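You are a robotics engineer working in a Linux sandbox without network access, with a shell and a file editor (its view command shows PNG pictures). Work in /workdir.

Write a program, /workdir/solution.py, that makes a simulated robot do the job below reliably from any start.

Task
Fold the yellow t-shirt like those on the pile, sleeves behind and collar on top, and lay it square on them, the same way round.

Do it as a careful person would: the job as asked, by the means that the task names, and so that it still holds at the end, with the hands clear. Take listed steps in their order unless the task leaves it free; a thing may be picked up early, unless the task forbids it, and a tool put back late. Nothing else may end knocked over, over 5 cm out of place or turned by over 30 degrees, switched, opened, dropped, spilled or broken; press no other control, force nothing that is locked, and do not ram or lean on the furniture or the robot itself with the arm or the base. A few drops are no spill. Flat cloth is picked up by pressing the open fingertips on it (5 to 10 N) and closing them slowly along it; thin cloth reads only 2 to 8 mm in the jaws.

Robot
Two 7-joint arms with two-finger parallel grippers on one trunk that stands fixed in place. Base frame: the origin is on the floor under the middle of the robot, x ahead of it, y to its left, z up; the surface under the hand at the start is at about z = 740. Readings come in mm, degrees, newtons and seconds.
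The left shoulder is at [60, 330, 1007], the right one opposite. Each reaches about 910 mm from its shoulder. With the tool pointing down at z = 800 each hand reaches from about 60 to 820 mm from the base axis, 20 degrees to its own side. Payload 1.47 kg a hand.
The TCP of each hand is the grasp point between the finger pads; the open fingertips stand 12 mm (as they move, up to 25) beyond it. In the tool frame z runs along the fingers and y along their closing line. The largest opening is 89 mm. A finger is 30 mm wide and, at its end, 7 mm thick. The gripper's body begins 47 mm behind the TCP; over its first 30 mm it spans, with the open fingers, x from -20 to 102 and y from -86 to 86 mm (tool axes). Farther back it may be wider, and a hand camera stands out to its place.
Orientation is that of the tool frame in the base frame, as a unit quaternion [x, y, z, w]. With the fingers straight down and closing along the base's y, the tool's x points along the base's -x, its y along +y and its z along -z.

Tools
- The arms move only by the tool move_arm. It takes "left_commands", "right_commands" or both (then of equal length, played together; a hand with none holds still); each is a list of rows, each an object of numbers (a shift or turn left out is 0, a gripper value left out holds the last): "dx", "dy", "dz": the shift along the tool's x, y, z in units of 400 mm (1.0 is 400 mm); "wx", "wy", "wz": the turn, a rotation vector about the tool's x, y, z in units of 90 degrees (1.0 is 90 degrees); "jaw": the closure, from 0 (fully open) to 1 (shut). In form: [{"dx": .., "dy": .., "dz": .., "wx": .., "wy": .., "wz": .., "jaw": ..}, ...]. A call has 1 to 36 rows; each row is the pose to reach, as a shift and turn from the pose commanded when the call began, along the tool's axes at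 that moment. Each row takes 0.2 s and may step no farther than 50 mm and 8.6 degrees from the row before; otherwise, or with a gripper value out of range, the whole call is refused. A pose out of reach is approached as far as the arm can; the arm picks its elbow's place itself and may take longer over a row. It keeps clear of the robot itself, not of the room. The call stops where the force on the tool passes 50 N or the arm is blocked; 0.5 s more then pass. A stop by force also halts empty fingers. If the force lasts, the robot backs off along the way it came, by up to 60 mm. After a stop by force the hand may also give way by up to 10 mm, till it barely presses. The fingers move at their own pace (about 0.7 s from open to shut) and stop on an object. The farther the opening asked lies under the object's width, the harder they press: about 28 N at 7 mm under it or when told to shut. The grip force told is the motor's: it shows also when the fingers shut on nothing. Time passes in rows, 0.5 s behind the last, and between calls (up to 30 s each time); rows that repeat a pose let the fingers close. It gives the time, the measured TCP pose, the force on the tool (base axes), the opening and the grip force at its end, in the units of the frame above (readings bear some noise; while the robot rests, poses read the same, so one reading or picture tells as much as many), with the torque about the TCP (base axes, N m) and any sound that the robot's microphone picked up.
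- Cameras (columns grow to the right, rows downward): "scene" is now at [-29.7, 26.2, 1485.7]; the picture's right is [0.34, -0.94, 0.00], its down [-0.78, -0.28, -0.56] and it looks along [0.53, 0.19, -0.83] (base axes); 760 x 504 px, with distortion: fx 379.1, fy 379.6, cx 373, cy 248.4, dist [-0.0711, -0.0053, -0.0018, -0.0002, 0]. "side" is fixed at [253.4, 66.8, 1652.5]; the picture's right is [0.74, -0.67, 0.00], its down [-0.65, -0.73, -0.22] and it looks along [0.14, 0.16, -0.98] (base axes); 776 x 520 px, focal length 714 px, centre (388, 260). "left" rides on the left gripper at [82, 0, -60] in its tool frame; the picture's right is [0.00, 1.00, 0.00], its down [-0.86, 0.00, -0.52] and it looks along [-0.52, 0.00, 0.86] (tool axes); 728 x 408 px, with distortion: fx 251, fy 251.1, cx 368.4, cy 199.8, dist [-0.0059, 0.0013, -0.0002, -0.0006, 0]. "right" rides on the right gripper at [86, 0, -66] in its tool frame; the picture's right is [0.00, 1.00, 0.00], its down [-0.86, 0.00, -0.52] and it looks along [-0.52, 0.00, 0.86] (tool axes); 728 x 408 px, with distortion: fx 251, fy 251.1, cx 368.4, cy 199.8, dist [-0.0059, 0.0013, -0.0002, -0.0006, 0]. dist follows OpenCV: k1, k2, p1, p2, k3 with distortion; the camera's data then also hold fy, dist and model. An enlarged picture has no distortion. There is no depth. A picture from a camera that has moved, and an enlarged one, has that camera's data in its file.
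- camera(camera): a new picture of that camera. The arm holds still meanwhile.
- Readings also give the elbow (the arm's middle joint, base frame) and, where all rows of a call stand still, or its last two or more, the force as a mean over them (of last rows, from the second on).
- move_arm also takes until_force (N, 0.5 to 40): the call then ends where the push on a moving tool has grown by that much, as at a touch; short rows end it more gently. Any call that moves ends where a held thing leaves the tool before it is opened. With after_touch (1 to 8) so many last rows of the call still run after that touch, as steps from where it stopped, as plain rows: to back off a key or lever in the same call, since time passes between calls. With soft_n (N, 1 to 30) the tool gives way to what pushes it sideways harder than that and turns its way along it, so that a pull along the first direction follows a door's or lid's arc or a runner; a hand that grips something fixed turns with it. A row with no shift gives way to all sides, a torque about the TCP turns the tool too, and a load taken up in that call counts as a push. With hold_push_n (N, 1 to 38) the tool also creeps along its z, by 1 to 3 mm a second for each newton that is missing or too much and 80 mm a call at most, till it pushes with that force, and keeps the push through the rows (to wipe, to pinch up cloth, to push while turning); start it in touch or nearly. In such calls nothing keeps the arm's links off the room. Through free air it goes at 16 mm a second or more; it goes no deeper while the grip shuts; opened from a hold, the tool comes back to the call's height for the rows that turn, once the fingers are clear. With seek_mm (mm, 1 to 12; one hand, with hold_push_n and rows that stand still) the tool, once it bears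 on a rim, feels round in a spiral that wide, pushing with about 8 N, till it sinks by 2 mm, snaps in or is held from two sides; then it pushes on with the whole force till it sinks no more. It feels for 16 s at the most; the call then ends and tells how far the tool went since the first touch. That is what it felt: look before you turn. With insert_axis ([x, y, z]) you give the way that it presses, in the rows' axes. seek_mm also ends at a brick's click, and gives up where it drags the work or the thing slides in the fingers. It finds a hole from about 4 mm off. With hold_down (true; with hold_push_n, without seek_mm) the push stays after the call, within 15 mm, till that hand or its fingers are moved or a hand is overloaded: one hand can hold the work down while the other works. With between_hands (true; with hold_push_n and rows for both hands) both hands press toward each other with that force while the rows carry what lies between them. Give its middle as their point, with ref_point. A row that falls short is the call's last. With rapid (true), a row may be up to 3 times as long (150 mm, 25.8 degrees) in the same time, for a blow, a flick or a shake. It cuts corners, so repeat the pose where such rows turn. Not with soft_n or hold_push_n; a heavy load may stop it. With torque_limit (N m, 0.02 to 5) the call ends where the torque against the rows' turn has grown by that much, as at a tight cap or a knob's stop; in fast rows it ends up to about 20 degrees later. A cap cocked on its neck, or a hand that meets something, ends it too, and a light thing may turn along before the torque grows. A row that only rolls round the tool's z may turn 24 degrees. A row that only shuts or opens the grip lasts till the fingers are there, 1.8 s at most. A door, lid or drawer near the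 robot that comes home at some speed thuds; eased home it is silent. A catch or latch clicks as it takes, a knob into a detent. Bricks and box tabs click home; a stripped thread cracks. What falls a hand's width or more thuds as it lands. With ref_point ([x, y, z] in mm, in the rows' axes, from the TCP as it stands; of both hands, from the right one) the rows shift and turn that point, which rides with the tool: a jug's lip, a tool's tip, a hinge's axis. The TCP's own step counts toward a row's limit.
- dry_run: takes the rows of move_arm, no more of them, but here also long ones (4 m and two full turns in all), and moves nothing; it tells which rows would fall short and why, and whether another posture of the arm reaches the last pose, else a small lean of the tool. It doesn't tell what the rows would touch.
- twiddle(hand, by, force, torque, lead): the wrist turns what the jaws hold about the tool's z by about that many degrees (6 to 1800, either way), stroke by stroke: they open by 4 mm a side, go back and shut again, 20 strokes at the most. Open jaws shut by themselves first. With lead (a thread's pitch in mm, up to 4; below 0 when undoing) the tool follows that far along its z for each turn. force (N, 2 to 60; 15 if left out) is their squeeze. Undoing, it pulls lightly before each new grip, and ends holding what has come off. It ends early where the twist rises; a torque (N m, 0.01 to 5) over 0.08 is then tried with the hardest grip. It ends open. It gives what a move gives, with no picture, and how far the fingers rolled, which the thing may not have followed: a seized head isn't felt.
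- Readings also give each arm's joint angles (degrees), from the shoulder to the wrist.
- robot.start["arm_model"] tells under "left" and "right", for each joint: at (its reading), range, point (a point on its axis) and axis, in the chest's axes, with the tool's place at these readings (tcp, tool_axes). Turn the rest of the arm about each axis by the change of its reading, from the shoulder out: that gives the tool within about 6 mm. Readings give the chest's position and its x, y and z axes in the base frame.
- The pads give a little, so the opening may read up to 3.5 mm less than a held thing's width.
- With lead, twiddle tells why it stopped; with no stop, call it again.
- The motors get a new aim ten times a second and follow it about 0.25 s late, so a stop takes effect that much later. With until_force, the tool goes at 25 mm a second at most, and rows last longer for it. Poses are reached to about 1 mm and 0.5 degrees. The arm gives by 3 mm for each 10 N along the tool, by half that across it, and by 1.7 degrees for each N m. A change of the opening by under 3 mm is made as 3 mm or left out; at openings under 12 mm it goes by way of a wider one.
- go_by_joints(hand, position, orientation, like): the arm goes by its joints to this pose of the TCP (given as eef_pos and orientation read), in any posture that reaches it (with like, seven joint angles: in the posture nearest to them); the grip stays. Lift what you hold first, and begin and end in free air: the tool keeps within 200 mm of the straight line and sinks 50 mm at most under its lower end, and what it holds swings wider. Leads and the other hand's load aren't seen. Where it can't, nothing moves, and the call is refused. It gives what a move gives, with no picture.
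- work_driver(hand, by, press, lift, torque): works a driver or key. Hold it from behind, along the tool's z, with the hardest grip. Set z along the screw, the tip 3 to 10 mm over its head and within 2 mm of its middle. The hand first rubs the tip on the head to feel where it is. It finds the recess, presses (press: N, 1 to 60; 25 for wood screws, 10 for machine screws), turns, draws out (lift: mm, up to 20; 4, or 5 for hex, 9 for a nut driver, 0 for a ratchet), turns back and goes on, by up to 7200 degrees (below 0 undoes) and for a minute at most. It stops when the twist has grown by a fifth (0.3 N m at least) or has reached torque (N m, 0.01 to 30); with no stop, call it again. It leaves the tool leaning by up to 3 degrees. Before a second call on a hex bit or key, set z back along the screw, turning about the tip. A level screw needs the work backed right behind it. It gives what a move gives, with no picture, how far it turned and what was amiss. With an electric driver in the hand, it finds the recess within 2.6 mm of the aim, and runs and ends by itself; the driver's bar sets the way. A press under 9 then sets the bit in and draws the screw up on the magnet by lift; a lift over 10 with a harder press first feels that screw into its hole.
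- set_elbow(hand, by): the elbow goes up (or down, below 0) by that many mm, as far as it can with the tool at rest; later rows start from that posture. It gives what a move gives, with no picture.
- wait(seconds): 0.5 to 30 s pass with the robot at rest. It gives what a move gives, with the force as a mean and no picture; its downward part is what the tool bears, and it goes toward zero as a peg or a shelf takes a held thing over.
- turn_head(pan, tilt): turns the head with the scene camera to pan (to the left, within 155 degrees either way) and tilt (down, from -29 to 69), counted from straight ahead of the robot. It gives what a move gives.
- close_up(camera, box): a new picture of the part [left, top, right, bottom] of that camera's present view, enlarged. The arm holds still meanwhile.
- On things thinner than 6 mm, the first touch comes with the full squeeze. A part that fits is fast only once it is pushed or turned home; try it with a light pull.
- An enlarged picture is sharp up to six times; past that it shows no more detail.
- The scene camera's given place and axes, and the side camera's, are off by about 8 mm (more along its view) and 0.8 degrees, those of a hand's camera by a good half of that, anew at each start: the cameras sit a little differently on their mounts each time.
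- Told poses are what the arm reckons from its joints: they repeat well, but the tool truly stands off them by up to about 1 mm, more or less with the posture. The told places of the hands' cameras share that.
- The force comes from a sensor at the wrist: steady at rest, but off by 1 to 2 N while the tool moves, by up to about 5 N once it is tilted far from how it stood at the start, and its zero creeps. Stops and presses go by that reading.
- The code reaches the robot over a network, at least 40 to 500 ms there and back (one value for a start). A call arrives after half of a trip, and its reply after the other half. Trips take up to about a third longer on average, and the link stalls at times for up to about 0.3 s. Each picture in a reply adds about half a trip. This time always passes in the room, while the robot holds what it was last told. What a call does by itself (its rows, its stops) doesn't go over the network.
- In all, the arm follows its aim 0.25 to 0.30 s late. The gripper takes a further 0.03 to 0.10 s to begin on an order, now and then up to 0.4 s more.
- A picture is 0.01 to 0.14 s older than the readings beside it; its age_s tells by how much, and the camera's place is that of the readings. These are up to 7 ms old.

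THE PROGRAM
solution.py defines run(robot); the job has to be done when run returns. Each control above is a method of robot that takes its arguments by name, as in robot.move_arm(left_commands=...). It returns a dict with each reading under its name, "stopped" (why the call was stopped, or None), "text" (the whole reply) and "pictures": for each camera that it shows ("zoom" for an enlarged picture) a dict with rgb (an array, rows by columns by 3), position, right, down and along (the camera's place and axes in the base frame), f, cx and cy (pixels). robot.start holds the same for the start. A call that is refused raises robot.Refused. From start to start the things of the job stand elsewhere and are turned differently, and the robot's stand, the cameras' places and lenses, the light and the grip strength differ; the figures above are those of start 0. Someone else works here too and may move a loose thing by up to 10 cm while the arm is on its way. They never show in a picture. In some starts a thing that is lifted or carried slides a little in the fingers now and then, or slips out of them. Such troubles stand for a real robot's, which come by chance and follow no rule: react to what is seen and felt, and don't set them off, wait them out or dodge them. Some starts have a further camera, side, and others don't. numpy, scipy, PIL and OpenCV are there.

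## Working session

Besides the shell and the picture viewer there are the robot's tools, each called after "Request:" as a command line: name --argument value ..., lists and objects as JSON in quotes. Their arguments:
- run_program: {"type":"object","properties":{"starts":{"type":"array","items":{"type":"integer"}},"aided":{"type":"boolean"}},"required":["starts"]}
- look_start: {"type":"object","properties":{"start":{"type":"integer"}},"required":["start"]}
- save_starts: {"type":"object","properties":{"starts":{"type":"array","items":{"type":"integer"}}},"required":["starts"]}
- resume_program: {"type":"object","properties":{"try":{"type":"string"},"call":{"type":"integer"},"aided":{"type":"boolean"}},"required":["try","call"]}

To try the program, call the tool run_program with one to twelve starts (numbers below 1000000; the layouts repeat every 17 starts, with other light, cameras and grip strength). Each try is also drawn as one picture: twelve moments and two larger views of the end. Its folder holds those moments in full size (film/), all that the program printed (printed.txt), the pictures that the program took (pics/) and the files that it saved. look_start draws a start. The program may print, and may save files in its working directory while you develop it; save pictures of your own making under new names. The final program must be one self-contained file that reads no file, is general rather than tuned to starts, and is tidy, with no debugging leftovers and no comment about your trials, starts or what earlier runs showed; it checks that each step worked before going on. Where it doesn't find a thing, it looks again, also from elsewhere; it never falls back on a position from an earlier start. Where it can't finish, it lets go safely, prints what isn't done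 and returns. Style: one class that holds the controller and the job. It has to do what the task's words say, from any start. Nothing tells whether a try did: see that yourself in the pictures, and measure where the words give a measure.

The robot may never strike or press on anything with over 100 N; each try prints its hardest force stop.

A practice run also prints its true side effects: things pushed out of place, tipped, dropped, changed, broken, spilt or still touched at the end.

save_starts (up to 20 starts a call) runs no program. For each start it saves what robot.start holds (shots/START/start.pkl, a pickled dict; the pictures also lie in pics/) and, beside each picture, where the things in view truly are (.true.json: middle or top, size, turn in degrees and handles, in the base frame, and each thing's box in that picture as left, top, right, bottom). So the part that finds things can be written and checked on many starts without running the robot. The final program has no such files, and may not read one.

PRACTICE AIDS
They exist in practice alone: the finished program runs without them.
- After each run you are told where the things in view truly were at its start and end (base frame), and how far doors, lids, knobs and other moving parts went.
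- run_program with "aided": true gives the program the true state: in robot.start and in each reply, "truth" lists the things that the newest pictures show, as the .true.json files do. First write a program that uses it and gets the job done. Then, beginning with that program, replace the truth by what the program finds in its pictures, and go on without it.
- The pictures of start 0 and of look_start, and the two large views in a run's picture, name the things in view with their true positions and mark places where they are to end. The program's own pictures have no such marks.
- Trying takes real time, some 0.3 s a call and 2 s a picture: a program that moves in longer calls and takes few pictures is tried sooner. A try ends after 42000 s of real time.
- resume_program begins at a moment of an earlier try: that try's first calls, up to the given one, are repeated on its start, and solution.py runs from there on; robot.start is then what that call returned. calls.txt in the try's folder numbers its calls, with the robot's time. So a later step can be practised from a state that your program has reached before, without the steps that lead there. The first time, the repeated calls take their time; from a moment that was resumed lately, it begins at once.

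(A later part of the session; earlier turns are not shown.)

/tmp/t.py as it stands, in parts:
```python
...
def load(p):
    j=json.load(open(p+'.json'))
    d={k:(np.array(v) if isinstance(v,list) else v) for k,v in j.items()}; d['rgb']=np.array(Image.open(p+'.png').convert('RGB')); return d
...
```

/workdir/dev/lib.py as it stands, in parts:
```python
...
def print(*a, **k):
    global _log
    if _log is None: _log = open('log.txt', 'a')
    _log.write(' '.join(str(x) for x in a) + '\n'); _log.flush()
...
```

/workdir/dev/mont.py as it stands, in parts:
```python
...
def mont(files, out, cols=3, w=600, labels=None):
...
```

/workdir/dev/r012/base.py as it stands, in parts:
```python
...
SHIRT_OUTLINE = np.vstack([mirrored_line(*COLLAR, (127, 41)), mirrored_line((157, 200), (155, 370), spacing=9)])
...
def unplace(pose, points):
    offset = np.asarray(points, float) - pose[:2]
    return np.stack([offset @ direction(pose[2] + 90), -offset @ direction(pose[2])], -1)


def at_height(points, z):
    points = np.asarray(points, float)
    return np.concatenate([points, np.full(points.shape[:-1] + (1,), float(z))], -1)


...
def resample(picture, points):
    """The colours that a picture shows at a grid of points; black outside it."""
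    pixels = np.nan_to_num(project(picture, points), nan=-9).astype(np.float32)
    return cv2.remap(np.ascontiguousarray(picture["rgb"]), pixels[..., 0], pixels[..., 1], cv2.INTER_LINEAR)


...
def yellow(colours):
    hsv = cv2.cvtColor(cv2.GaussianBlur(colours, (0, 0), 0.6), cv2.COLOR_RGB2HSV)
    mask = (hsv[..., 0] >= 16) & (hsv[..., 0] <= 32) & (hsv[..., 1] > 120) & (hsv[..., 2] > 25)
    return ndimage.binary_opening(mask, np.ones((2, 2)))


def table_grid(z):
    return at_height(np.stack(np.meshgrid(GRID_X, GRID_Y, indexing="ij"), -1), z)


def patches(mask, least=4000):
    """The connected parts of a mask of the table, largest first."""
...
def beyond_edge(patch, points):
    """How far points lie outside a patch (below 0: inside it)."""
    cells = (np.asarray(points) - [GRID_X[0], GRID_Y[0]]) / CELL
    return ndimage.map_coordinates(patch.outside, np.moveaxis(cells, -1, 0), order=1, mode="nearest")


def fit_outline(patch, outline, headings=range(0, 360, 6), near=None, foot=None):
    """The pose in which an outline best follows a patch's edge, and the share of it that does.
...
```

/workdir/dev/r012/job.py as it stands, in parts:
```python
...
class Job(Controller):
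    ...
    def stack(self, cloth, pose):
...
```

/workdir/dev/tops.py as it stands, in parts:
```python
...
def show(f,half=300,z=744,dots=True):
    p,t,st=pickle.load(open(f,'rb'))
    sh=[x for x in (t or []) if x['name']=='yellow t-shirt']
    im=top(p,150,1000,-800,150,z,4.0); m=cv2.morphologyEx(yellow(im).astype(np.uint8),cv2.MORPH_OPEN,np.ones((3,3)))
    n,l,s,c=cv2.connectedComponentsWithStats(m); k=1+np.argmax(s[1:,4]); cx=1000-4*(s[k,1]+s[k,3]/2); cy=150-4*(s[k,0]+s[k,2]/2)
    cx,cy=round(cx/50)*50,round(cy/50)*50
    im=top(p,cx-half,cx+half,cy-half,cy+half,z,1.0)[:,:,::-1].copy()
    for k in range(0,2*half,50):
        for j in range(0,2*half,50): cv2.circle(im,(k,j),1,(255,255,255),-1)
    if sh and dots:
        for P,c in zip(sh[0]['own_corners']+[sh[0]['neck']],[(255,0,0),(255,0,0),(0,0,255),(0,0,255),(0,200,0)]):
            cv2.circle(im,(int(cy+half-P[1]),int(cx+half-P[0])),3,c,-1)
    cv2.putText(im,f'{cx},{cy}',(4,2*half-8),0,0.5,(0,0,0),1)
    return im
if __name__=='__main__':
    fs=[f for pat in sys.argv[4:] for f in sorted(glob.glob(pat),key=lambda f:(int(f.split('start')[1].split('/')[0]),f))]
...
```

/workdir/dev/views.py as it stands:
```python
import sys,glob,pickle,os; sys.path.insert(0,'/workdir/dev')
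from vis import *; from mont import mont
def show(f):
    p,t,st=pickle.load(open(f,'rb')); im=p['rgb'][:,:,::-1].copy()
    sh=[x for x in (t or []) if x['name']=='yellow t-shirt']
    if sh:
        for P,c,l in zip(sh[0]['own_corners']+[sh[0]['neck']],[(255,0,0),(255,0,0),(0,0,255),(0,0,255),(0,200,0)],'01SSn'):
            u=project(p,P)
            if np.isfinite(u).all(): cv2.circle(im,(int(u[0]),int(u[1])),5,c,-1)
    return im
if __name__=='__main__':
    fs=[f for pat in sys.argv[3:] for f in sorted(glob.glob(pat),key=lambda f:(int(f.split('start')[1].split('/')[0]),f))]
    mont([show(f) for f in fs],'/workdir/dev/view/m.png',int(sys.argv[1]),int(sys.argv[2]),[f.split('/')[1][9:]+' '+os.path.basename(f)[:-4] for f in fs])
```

View /workdir/dev/view/m.png

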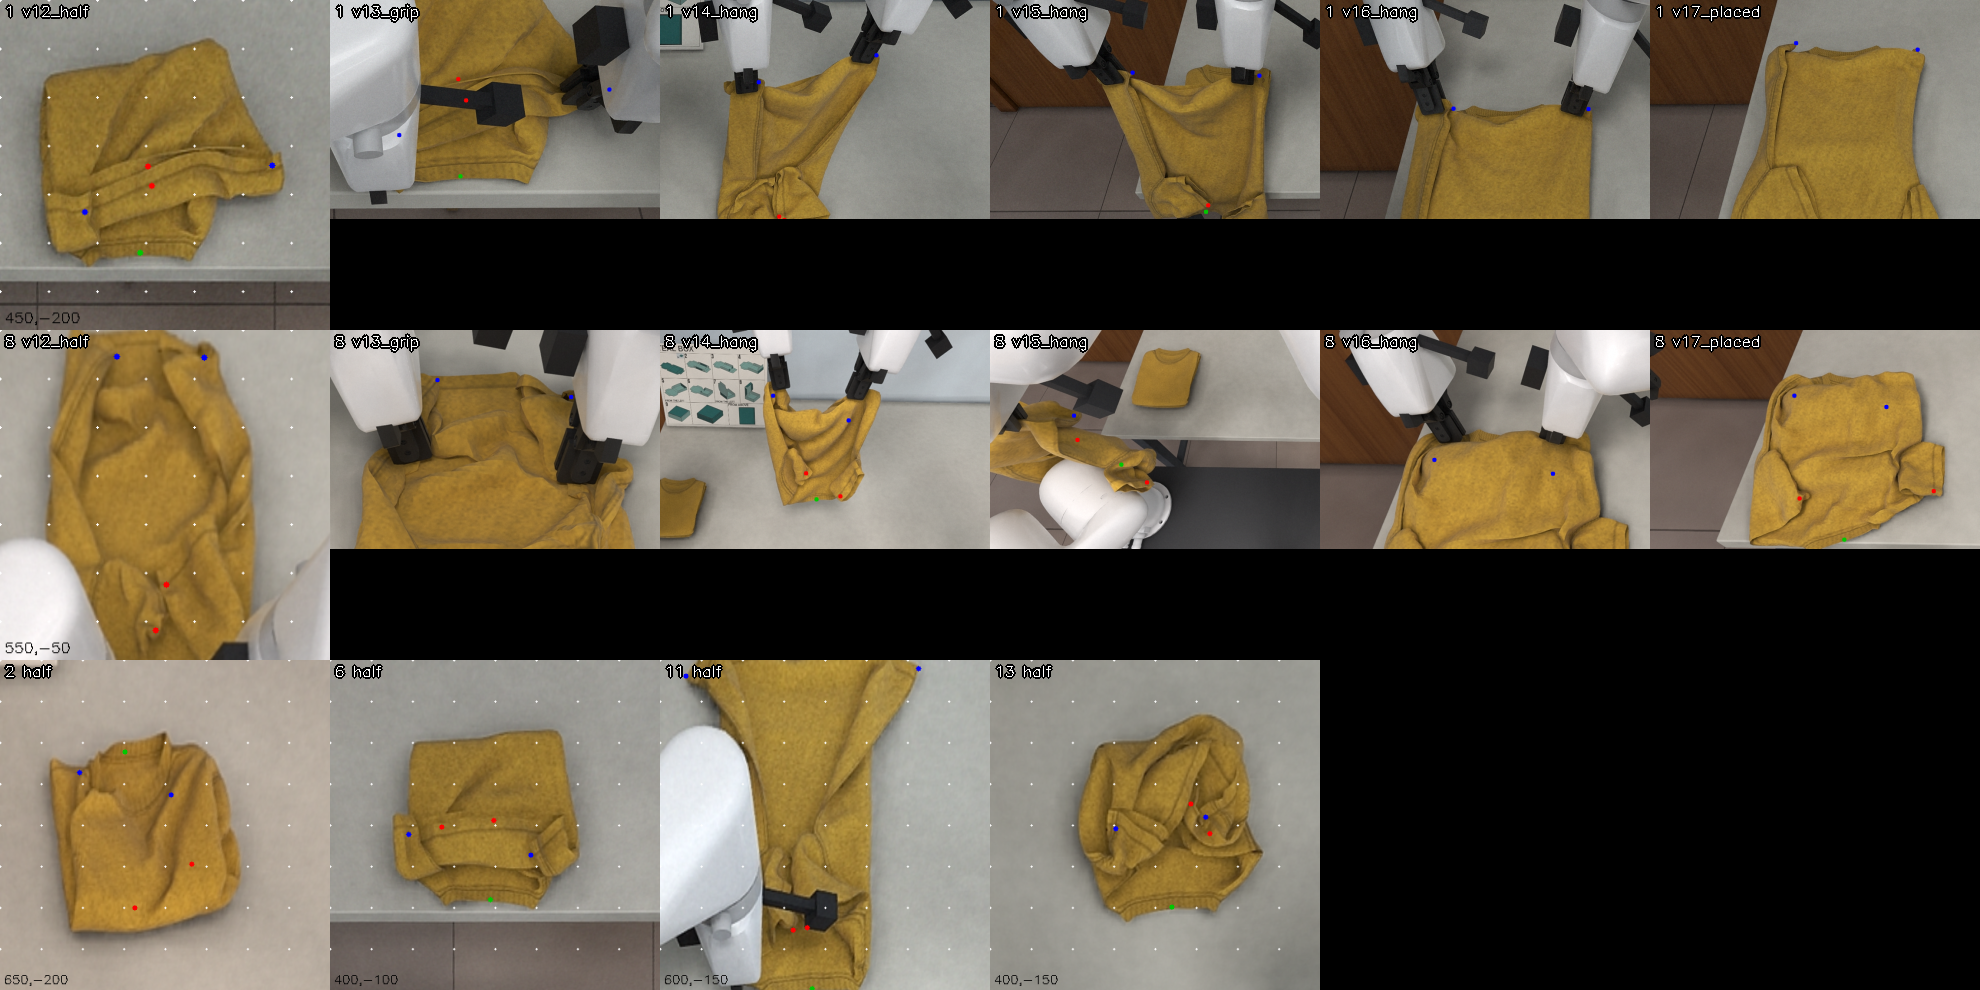

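View /workdir/runs/012_start3/film.png

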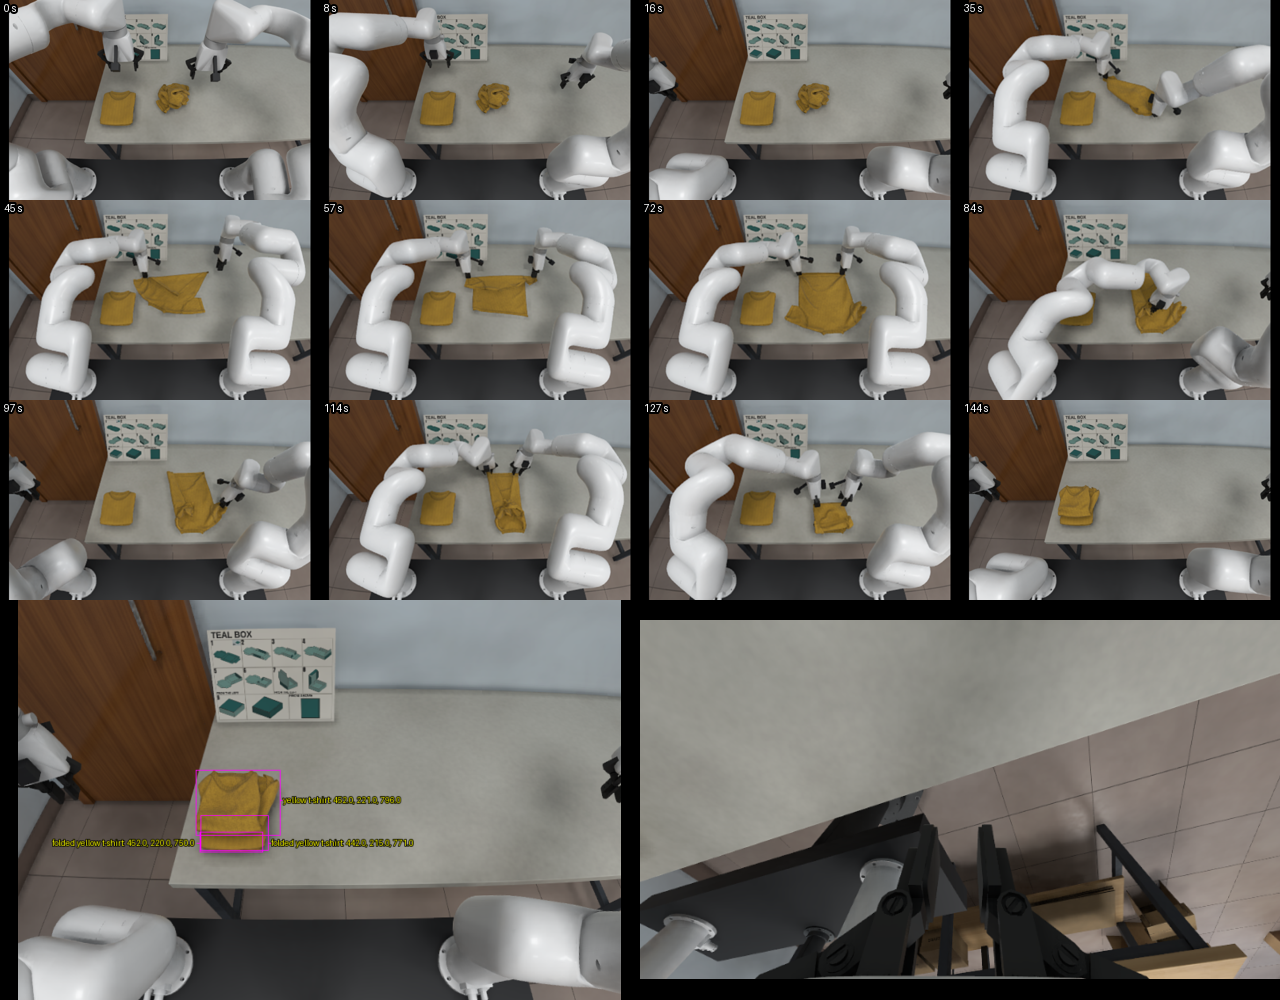

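```bash
cd /workdir && python3 dev/views.py 5 400 'runs/012_start0/v0[3579]*.pkl' 'runs/012_start10/v0[3579]*.pkl' 'runs/012_start10/v1[0-3]*.pkl' 'runs/012_start14/v0[2-9]*.pkl'; sed -n '/view 2 heap/,/turn 4/p' runs/012_start14/log.txt | sed -E 's/np.float64//g; s/array//g' | cut -c1-200; sed -n '/turn 6/,$p' runs/012_start14/log.txt | cut -c1-200
```

```text
   view 2 heap
   turn 0 [] None
   pinch {'left': (([304.,  44.]), 350, ([0., 0.]))}
#17 move_arm rows 7 wall 48/140 t=26.9
      l [304.5  45.   13.6] F [-0.2, 0.2, 0.0] gap 19.5 0.0 q [30, 5, 19, 149, -3, 27, 42]
#18 move_arm rows 10 wall 161/300 t=29.8
      l [304.4  41.5   2.9] F [-0.6, -0.4, 6.6] gap 2.5 8.0 q [30, 7, 18, 148, -5, 25, 43]
   pinched {'left': (2.8)}
#19 move_arm rows 25 wall 365/665 t=35.8
      l [669.1  77.5  17.2] F [-0.1, 0.1, 0.3] gap 2.5 8.1 q [11, 51, 17, 74, -16, 58, -94]
   view 3 rope
   turn 1 ['left'] None
   pinch {'right': (([ 377., -186.]), 24, ([0., 0.]))}
#21 move_arm rows 6 wall 229/920 t=39.4
      r [ 377.1 -186.9   10.9] F [-0.3, 0.4, 0.1] gap 24.5 0.1 q [15, 1, 10, 154, 0, 25, 0]
#22 move_arm rows 10 wall 182/1102 t=42.3
      r [ 378.  -185.5    2.1] F [0.2, 0.7, 6.1] gap 0.0 1.4 q [14, 3, 10, 154, -1, 23, 1]
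   pinched {'right': (2.0)}
   turn 2 ['left'] None
#23 move_arm rows 12 wall 133/1234 t=46.9
      l [329.6 499.8 259.7] F [0.0, 0.1, -0.1] gap 22.5 0.1 q [-25, -32, -6, 136, -3, 75, -9]
      r [ 328.5 -619.4  259.5] F [-0.2, 0.4, 0.1] gap 22.0 0.2 q [-18, -18, -26, 124, -9, 72, -19]
   view 4 again
   pinch {'left': (([682.,  83.]), 228, ([ 0., -0.]))}
#25 move_arm rows 11 wall 72/1309 t=51.5
      l [682.3  81.4  16.9] F [-0.2, 0.3, 0.0] gap 19.2 0.2 q [12, 53, 16, 70, -15, 58, -103]
#26 move_arm rows 10 wall 169/1478 t=54.4
      l [684.4  82.5   2.1] F [-1.7, 0.4, 7.6] gap 0.8 28.4 q [12, 55, 16, 70, -15, 57, -104]
   pinched {'left': (2.0)}
#27 move_arm rows 26 wall 245/1724 t=58.0 STOP stopped in row 13 (left hand): the held thing left the tool; the commanded pose is now the measured one
      l [ 339.5 -372.9  524.6] F [0.6, 0.8, -0.2] gap 0.0 23.2 q [49, 25, 29, 60, -17, 45, -25]
   NOT THERE
   view 5 rope
   turn 3 [] None
#29 move_arm rows 12 wall 41/1782 t=63.0
      l [329.1 499.8 259.7] F [0.1, 0.0, -0.1] gap 22.0 0.1 q [-10, -34, -18, 136, -10, 76, -2]
      r [ 329.4 -621.   260.3] F [0.1, 0.1, 0.1] gap 22.0 0.1 q [-18, -18, -26, 124, -8, 73, -20]
   view 6 again
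   pinch {'left': (([ 320., -282.]), 287, ([0., 0.]))}
#31 move_arm rows 10 wall 55/1841 t=67.4
      l [ 321.7 -282.    15.5] F [-0.1, 0.3, 0.0] gap 18.8 0.0 q [49, 55, 28, 71, -26, 60, 7]
#32 move_arm rows 10 wall 191/2032 t=70.3
      l [ 320.6 -283.5    4. ] F [-0.1, -0.3, 6.4] gap 0.0 2.1 q [49, 56, 28, 72, -27, 58, 7]
   pinched {'left': (3.9)}
   view 7 rope
   turn 4 [] None
   turn 6 [] None
#45 move_arm rows 11 wall 22/3140 t=100.9
      l [329.5 499.9 260.6] F [-0.2, 0.4, -0.4] gap 21.5 0.0 q [-25, -32, -6, 136, -3, 76, -10]
      r [ 330.  -619.8  260.3] F [0.1, 0.4, 0.5] gap 22.0 0.2 q [-18, -18, -26, 124, -8, 73, -20]
   view 12 again
   pinch {'left': (array([ 398., -470.]), -67, array([0, 0]))}
#47 move_arm rows 15 wall 75/3219 t=105.8 STOP stopped in row 13 (left hand): the arm was blocked (hand on something outside); the commanded pose is now the measured one left hand out of reach, approa
      l [ 401.7 -477.4  130. ] F [1.3, 1.0, 0.2] gap 21.5 0.3 q [71, 100, -30, 26, 15, -36, 17]
   NOT THERE
#48 move_arm rows 10 wall 174/3394 t=108.8 the left wrist leant on something, up to 14 N hardest press of base, trunk or arm so far: 57 N stops so far: 1
      l [ 406.9 -489.   130.7] F [1.1, 1.1, 0.4] gap 0.0 23.0 q [72, 116, -133, 33, 62, -20, 78]
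   pinched {'left': np.float64(117.7)}
   view 13 rope
   turn 7 [] None
#50 move_arm rows 20 wall 33/3439 t=111.4 left hand out of reach, approached as far as the arm can: row 1 (row 1: joint 2 at its end (1 is at the shoulder); short by 5.0 mm and 11.0 degrees) hardest p
      l [ 407.  -489.1  129.9] F [1.2, 1.1, 0.3] gap 4.0 0.0 q [70, 118, -143, 33, 70, -17, 79]
      r [ 330.1 -619.9  260.3] F [0.1, -0.2, 0.1] gap 22.0 0.0 q [-18, -18, -26, 124, -8, 73, -20]
#51 move_arm REFUSED row 1 steps farther than a row can; nothing moved
#52 wait rows 0 wall 4/3444 t=113.2 hardest press of base, trunk or arm so far: 57 N stops so far: 1
   NOT THERE
   view 14 again
   pinch {'left': (array([ 358., -471.]), -70, array([0, 0]))}
#54 move_arm rows 6 wall 47/3494 t=116.1 left hand out of reach, approached as far as the arm can: row 1 (row 1: joint 4 at its end (1 is at the shoulder); short by 10.0 mm and 7.0 degrees) hardest pr
      l [ 397.7 -487.3  131.8] F [1.0, 1.1, 0.1] gap 20.8 0.0 q [61, 106, -96, -4, 74, -10, 20]
   NOT THERE
   view 15 rope
```

View /workdir/dev/view/m.png

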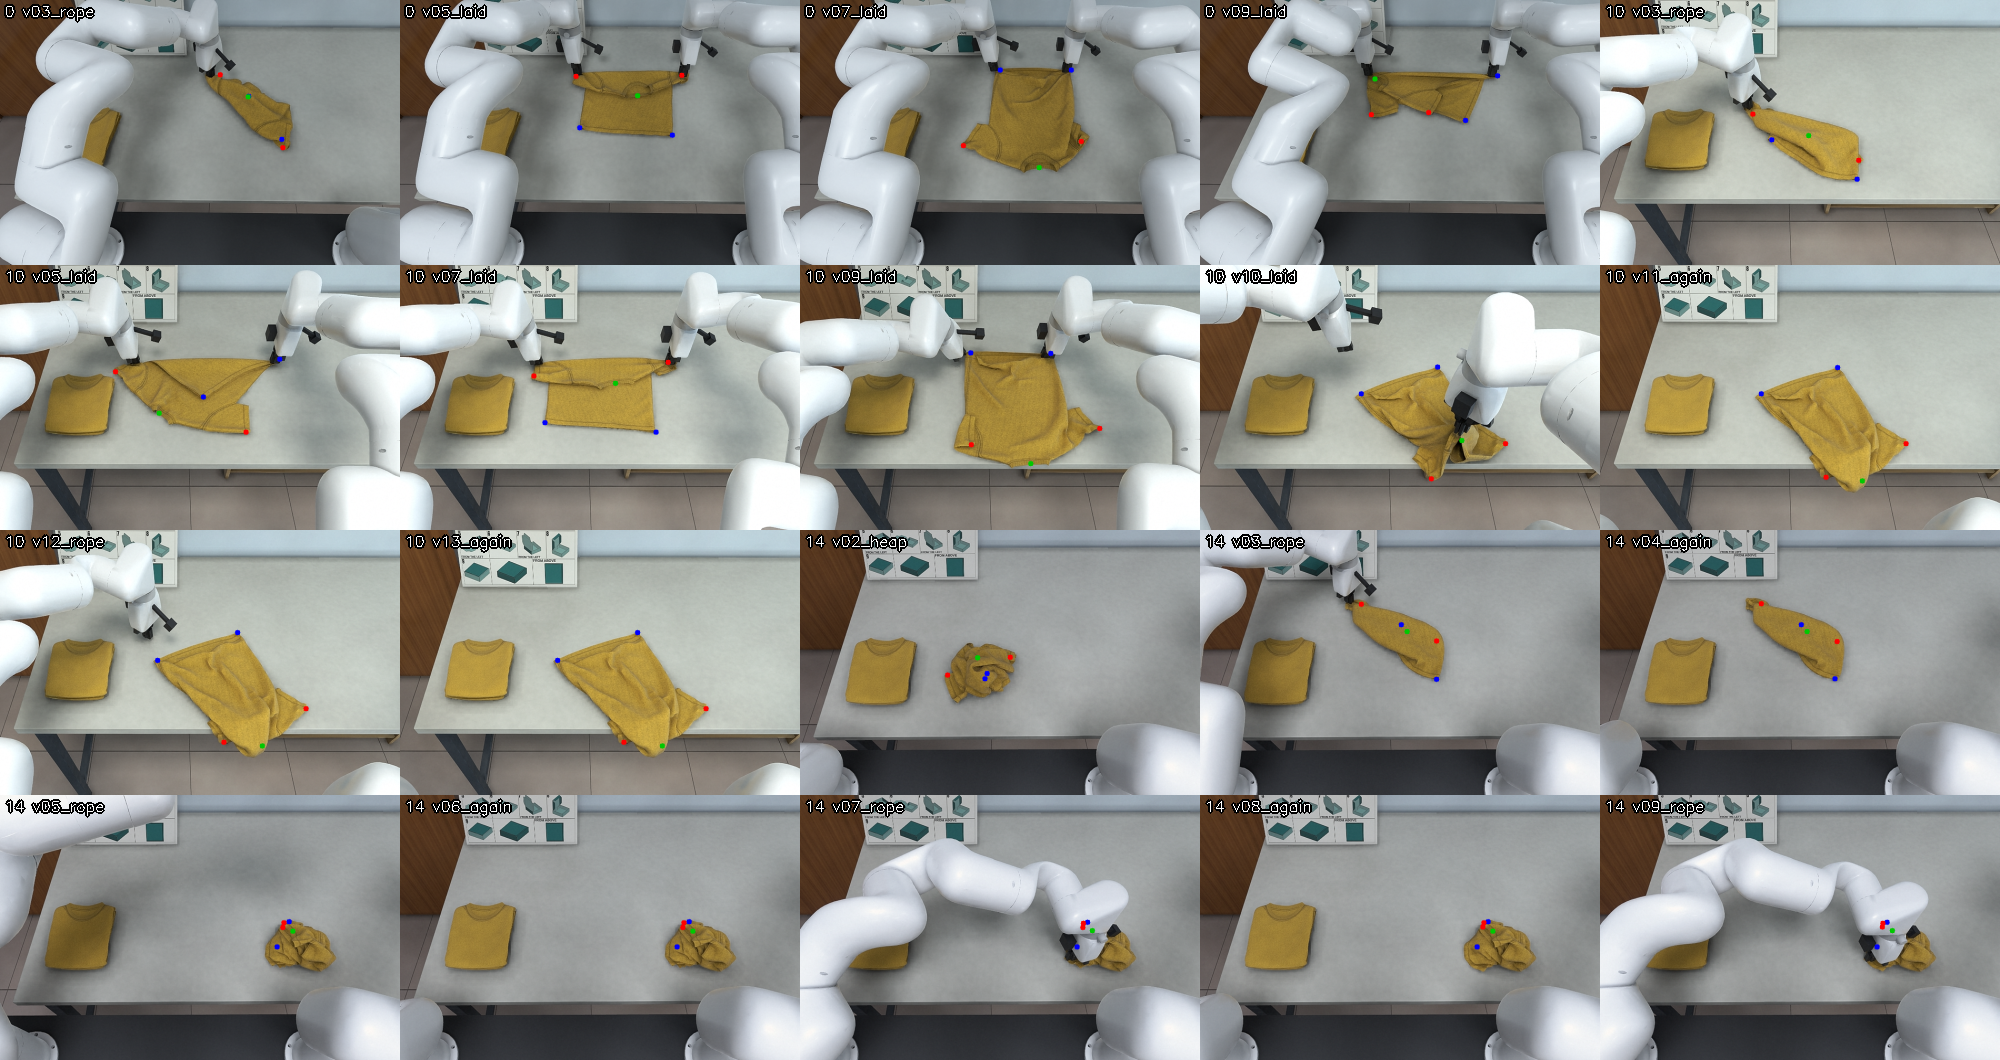

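```bash
cd /workdir && grep -h -A2 "rows 10 wall" runs/012_start*/log.txt | grep -E "gap [0-9]\.[0-9] " | sed -E 's/.*gap ([0-9.]+) ([0-9.]+).*/\2/' | sort -n | head -12 | tr '\n' ' '; echo; for s in runs/012_start*; do echo $s $(grep -E "gap [0-9]\.[0-9] ([0-9]|1[0-4])\.[0-9] " $s/log.txt | wc -l); done | tr '\n' ' '; echo
cat > dev/meas.py <<'E'
import sys,glob,pickle; sys.path.insert(0,'/workdir/dev')
from job import *
np.set_printoptions(precision=0,suppress=True,linewidth=200)
def cloth(f,z=744):
    p,t,st=pickle.load(open(f,'rb')); sh=[x for x in t if x['name']=='yellow t-shirt'][0]
    ps=patches(yellow(resample(p,table_grid(z)))); return min(ps,key=lambda q:beyond_edge(q,[sh['centre'][:2]])[0])
def profile(c,pose,rows=(30,50,80,120,160,200,240,300,360,410)):
    a,d=unplace(pose,c.points).T
    return ' '.join(f'{r}:{a[abs(d-r)<4].min():.0f}/{a[abs(d-r)<4].max():.0f}' for r in rows if (abs(d-r)<4).any())+f' | top {d[abs(a)<60].min():.0f} end '+' '.join(f'{d[abs(a-k)<5].max():.0f}' for k in(-60,0,60) if (abs(a-k)<5).any())
if __name__=='__main__':
  for d in sys.argv[1:]:
    fs=sorted(glob.glob(d+'/v*.pkl')); i=[k for k,f in enumerate(fs) if 'flat' in f][0]
    pose=fit_outline(cloth(fs[i]),SHIRT_OUTLINE,range(150,211,6))[0]; print(d,pose)
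    for f in fs[i:]:
        if any(k in f for k in('flat','side','half','hems','sleeves')): print('  ',f.split('/')[-1][4:-4].ljust(11),profile(cloth(f,744 if 'flat' in f else 748),pose))
E
python3 dev/meas.py runs/012_start{1,2,3,6,7,11}
```

```text
1.4 1.5 1.7 2.1 2.4 2.6 2.6 2.7 3.0 3.2 3.2 3.3 
runs/012_start0 14 runs/012_start1 11 runs/012_start10 12 runs/012_start11 17 runs/012_start13 10 runs/012_start14 7 runs/012_start2 12 runs/012_start3 18 runs/012_start4 18 runs/012_start6 11 runs/012_start7 20 runs/012_start8 13 
runs/012_start1 [ 346. -169.  181.]
   flat        30:-108/102 50:-130/136 80:-192/176 120:-231/207 160:-211/200 200:-158/156 240:-157/157 300:-158/156 360:-153/155 410:-156/154 | top 1 end 435 438 437
   side_left   30:-85/104 50:-84/136 80:-82/206 120:-81/203 160:-80/198 200:-82/154 240:-83/155 300:-86/154 360:-87/153 410:-92/152 | top -1 end 439 432 433
   side_right  30:-87/74 50:-88/80 80:-88/86 120:-87/97 160:-86/78 200:-88/78 240:-91/81 300:-92/116 360:-93/141 410:-95/63 | top 3 end 439 426 409
   half        30:-88/74 50:-90/80 80:-94/150 120:-95/137 160:-94/114 200:-66/98 | top 1 end 199 208 225
runs/012_start2 [ 280. -182.  183.]
   flat        30:-66/112 50:-123/149 80:-211/189 120:-231/178 160:-211/162 200:-158/146 240:-156/153 300:-154/157 360:-155/156 410:-154/155 | top 5 end 437 435 434
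   side_left   30:-46/112 50:-69/151 80:-82/187 120:-77/175 160:-80/160 200:-84/144 240:-88/151 300:-90/155 360:-92/154 410:-98/155 | top 4 end 437 431 430
   side_right  30:-44/90 50:-67/101 80:-81/109 120:-79/111 160:-81/88 200:-86/88 240:-88/93 300:-90/106 360:-89/102 410:-92/89 | top 7 end 437 427 422
   half        240:-51/25 300:-88/124 360:-91/116 410:-95/113 | top 240 end 439 468 458
runs/012_start3 [ 284. -175.  182.]
   flat        30:-107/105 50:-157/136 80:-214/173 120:-236/208 160:-213/226 200:-159/201 240:-158/157 300:-155/155 360:-151/154 410:-147/155 | top 1 end 436 434 434
   side_left   30:-67/105 50:-77/136 80:-78/171 120:-74/206 160:-77/220 200:-81/153 240:-83/155 300:-85/153 360:-89/151 410:-93/153 | top 2 end 442 430 430
   side_right  30:-65/75 50:-77/82 80:-80/83 120:-76/84 160:-81/80 200:-85/81 240:-88/87 300:-89/93 360:-91/95 410:-95/105 | top 5 end 442 430 431
   half        30:-86/105 50:-87/120 80:-84/117 120:-80/100 160:-81/96 | top 3 end 190 192 190
runs/012_start6 [303. -79. 176.]
   flat        30:-100/111 50:-151/153 80:-200/203 120:-226/249 160:-207/212 200:-158/155 240:-157/156 300:-156/156 360:-154/157 410:-154/155 | top 3 end 434 436 436
   side_left   30:-72/115 50:-85/157 80:-81/205 120:-74/247 160:-79/210 200:-82/155 240:-87/154 300:-94/155 360:-102/155 410:-108/155 | top 3 end 430 430 431
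   side_right  30:-76/75 50:-87/79 80:-83/83 120:-82/82 160:-83/81 200:-84/83 240:-91/85 300:-96/89 360:-102/95 410:-106/89 | top 1 end 431 430 420
   half        30:-100/83 50:-103/101 80:-107/114 120:-92/105 160:-93/96 200:-18/87 | top -2 end 191 202 212
runs/012_start7 [ 278. -147.  178.]
   flat        30:-108/98 50:-155/143 80:-190/185 120:-193/194 160:-192/198 200:-155/159 240:-154/158 300:-154/154 360:-154/152 410:-156/153 | top 3 end 440 438 436
   side_left   30:-80/102 50:-95/145 80:-94/183 120:-79/193 160:-72/196 200:-77/157 240:-80/156 300:-82/152 360:-104/152 410:-122/151 | top 1 end 434 434 430
   side_right  30:-76/72 50:-93/81 80:-90/95 120:-79/89 160:-74/76 200:-79/79 240:-82/84 300:-84/90 360:-106/96 410:-122/98 | top 10 end 434 434 446
   half        30:-78/78 50:-117/103 80:-124/103 120:-109/101 160:-98/102 200:-85/101 240:-66/-62 | top 5 end 238 214 208
runs/012_start11 [ 388. -123.  182.]
   flat        30:-108/108 50:-158/149 80:-203/202 120:-194/195 160:-178/178 200:-159/155 240:-158/155 300:-156/155 360:-154/157 410:-152/158 | top 4 end 439 438 439
   side_left   30:-76/116 50:-98/155 80:-93/202 120:-81/193 160:-80/176 200:-83/155 240:-85/155 300:-86/153 360:-95/155 410:-118/156 | top 2 end 429 431 433
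   side_right  30:-82/78 50:-100/81 80:-95/83 120:-87/83 160:-86/82 200:-89/85 240:-90/87 300:-88/91 360:-95/137 410:-118/130 | top 4 end 429 427 428
   half        30:-50/76 50:-48/79 80:-47/81 120:5/83 160:-44/84 200:-49/85 240:-52/87 300:-61/91 360:-95/137 410:-116/130 | top 3 end 429 427 428
```

```bash
cd /workdir && for s in 3 7 14 10; do echo == $s; grep -E "^#|^ +[lr] \[" runs/012_start$s/log.txt | awk '/^#/{c=$1; n=$4; next} {for(i=1;i<=NF;i++) if($i=="gap" && $(i+1)<12 && $(i+1)>0) printf "%s(%s)%s %s/%s; ", c,n,$1,$(i+1),$(i+2)}'; echo; done
```

```text
== 3
#18(10)l 2.4/8.9; #19(23)l 2.4/8.8; #22(10)r 6.1/2.4; #23(9)l 2.4/8.3; #23(9)r 2.0/20.4; #24(12)l 2.4/9.1; #24(12)r 2.0/21.1; #26(13)l 2.4/8.8; #26(13)r 2.0/21.3; #30(10)r 3.7/6.5; #31(9)l 2.4/8.6; #31(9)r 3.1/6.1; #32(10)l 2.4/8.6; #32(10)r 3.1/5.5; #34(13)l 2.4/9.5; #34(13)r 3.1/6.5; #38(10)l 3.1/3.2; #38(10)r 4.1/3.7; #39(8)l 2.0/20.9; #39(8)r 2.0/20.9; #41(15)l 2.0/20.7; #41(15)r 2.0/21.4; #47(10)l 4.4/4.1; #48(9)l 3.7/3.0; #56(10)r 3.1/1.7; #57(9)r 2.0/20.6; #65(10)l 4.4/20.8; #65(10)r 5.1/20.8; #66(14)l 4.1/20.9; #66(14)r 4.8/21.1; #70(10)l 8.5/19.8; #70(10)r 4.8/21.1; #72(10)l 7.1/17.6; #72(10)r 4.4/20.8; #74(16)l 7.1/17.5; #74(16)r 4.4/20.9; #76(12)l 7.1/18.0; #76(12)r 4.1/20.8; 
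== 7
#18(10)l 2.8/9.8; #19(23)l 2.4/9.1; #22(10)r 3.6/9.7; #23(9)l 2.4/9.0; #23(9)r 3.6/9.7; #24(12)l 2.4/8.5; #24(12)r 3.6/9.4; #26(13)l 2.4/9.0; #26(13)r 3.6/9.6; #30(10)l 3.2/5.0; #30(10)r 3.6/4.4; #31(8)l 2.4/3.6; #31(8)r 3.2/3.0; #33(15)l 2.4/3.6; #33(15)r 3.2/3.1; #36(22)l 2.8/3.5; #36(22)r 2.0/27.2; #40(10)l 6.0/3.6; #40(10)r 3.2/5.9; #41(9)l 2.4/28.0; #41(9)r 2.8/5.7; #43(15)l 2.4/28.3; #43(15)r 3.2/5.9; #49(10)l 4.0/27.9; #50(7)l 4.0/27.5; #58(10)r 3.6/25.5; #59(7)r 3.2/25.0; #67(10)l 2.0/28.2; #67(10)r 3.6/28.0; #68(14)l 2.0/27.2; #68(14)r 3.6/27.5; #73(10)l 2.0/21.8; #73(10)r 4.8/17.1; #75(11)l 2.0/21.8; #75(11)r 4.0/27.8; #77(15)l 2.0/22.1; #77(15)r 4.0/27.9; #79(13)l 2.0/21.8; #79(13)r 4.0/28.1; 
== 14
#18(10)l 2.5/8.0; #19(25)l 2.5/8.1; #26(10)l 0.8/28.4; #42(10)l 2.0/3.8; #43(23)l 0.5/0.2; #50(20)l 4.0/0.0; 
== 10
#18(10)l 2.0/11.0; #19(24)l 2.0/11.0; #22(10)r 2.0/21.8; #23(8)l 2.0/10.6; #23(8)r 2.0/22.1; #24(11)l 2.0/10.8; #24(11)r 2.0/22.0; #26(13)l 2.0/11.2; #26(13)r 2.0/21.8; #30(10)r 2.3/21.7; #31(9)l 2.0/10.6; #31(9)r 2.3/22.0; #32(9)l 2.0/11.2; #32(9)r 2.3/22.5; #34(13)l 2.0/11.0; #34(13)r 2.3/21.8; #38(10)l 1.2/21.5; #38(10)r 5.1/4.6; #39(8)l 0.8/21.9; #39(8)r 2.0/21.8; #41(15)l 0.8/21.8; #41(15)r 2.0/21.3; #45(10)r 2.3/22.1; #46(9)r 2.3/21.4; #51(10)l 1.2/1.5; #52(25)l 0.4/0.2; #57(10)l 3.9/2.6; #58(25)l 2.3/21.4; 
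```

```bash
cd /workdir && cat > dev/placed.py <<'E'
import sys,glob,pickle,os,re; sys.path.insert(0,'/workdir/dev')
from job import *; from mont import mont
def show(f,z=793):
    p,t,st=pickle.load(open(f,'rb'))
    pl=[x for x in t if 'folded' in x['name']]
    if pl: c=max(pl,key=lambda x:x['centre'][2])['centre']
    else: c=[float(v) for v in re.search(r'ready \[[^\]]*\] \[([^\]]*)\]',open(os.path.dirname(f)+'/log.txt').read()).group(1).split()]; c[0]-=103
    h=170; k=1.5
    g=np.stack(np.meshgrid(c[0]+h-np.arange(2*h*k)/k,c[1]+h-np.arange(2*h*k)/k,indexing='ij'),-1)
    im=resample(p,at_height(g,z))[:,:,::-1].copy()
    px=lambda P:(int((c[1]+h-P[1])*k),int((c[0]+h-P[0])*k))
    cv2.rectangle(im,px((c[0]+109,c[1]+92)),px((c[0]-114,c[1]-92)),(255,0,0),1)
    sh=[x for x in t if x['name']=='yellow t-shirt']
    for P,col in zip(sh[0]['own_corners']+[sh[0]['neck']],[(255,0,0),(255,0,0),(0,0,255),(0,0,255),(0,200,0)]): cv2.circle(im,px(P),3,col,-1)
    return im
if __name__=='__main__':
    fs=[f for pat in sys.argv[3:] for f in sorted(glob.glob(pat))]
    mont([show(f) for f in fs],'/workdir/dev/view/m.png',int(sys.argv[1]),int(sys.argv[2]),[f.split('/')[1]+' '+os.path.basename(f)[:-4] for f in fs])
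E
python3 dev/placed.py 3 510 'runs/012_start[347]/v*placed.pkl'; grep -n "" runs/012_start6/calls.txt | sed -n '38,50p' | cut -c1-150; grep -B4 "view 9 flat" runs/012_start6/log.txt; python3 -c "
import pickle
p,t,st=pickle.load(open('runs/012_start3/v19_placed.pkl','rb')); print(t)"
```

```text
38:38 73.3 s move_arm
39:39 76.2 s move_arm
40:40 79.0 s move_arm
41:41 81.1 s move_arm
42:42 83.0 s move_arm
43:43 85.8 s move_arm
44:44 87.7 s move_arm
45:45 89.6 s move_arm
46:46 90.0 s close_up
47:47 92.3 s move_arm
48:48 95.1 s move_arm
49:49 98.4 s move_arm
50:50 100.5 s move_arm
   neckline 0.004 [ 8 -2]
#36 move_arm rows 12 wall 114/2577 t=70.4
      l [328.  499.  258.5] F [0.0, -0.1, -0.7] gap 21.9 0.0 q [-29, -32, -3, 137, -1, 75, -11]
      r [ 328.  -619.5  259.2] F [-0.3, 0.3, 0.1] gap 21.9 0.1 q [-33, -16, -12, 124, -4, 72, -24]
   view 9 flat
[{'name': 'yellow t-shirt', 'centre': [452.0, 221.0, 796.0], 'corners': [[368.0, 303.0, 802.0], [373.0, 138.0, 797.0], [543.0, 105.0, 777.0], [559.0, 290.0, 812.0]], 'top_z': 820.0, 'own_corners': [[523.0, 240.0, 783.0], [544.0, 135.0, 771.0], [431.0, 223.0, 787.0], [486.0, 207.0, 798.0]], 'lies_open': 0.26, 'neck': [557.0, 235.0, 802.0]}, {'name': 'folded yellow t-shirt', 'centre': [442.0, 215.0, 771.0], 'size': [189.0, 229.0, 21.0], 'yaw': -89.0, 'tilt': 0, 'foot_top_z': [761.0, 782.0]}, {'name': 'folded yellow t-shirt', 'centre': [452.0, 220.0, 750.0], 'size': [189.0, 229.0, 21.0], 'yaw': -91.0, 'tilt': 0, 'foot_top_z': [738.0, 762.0]}]
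```

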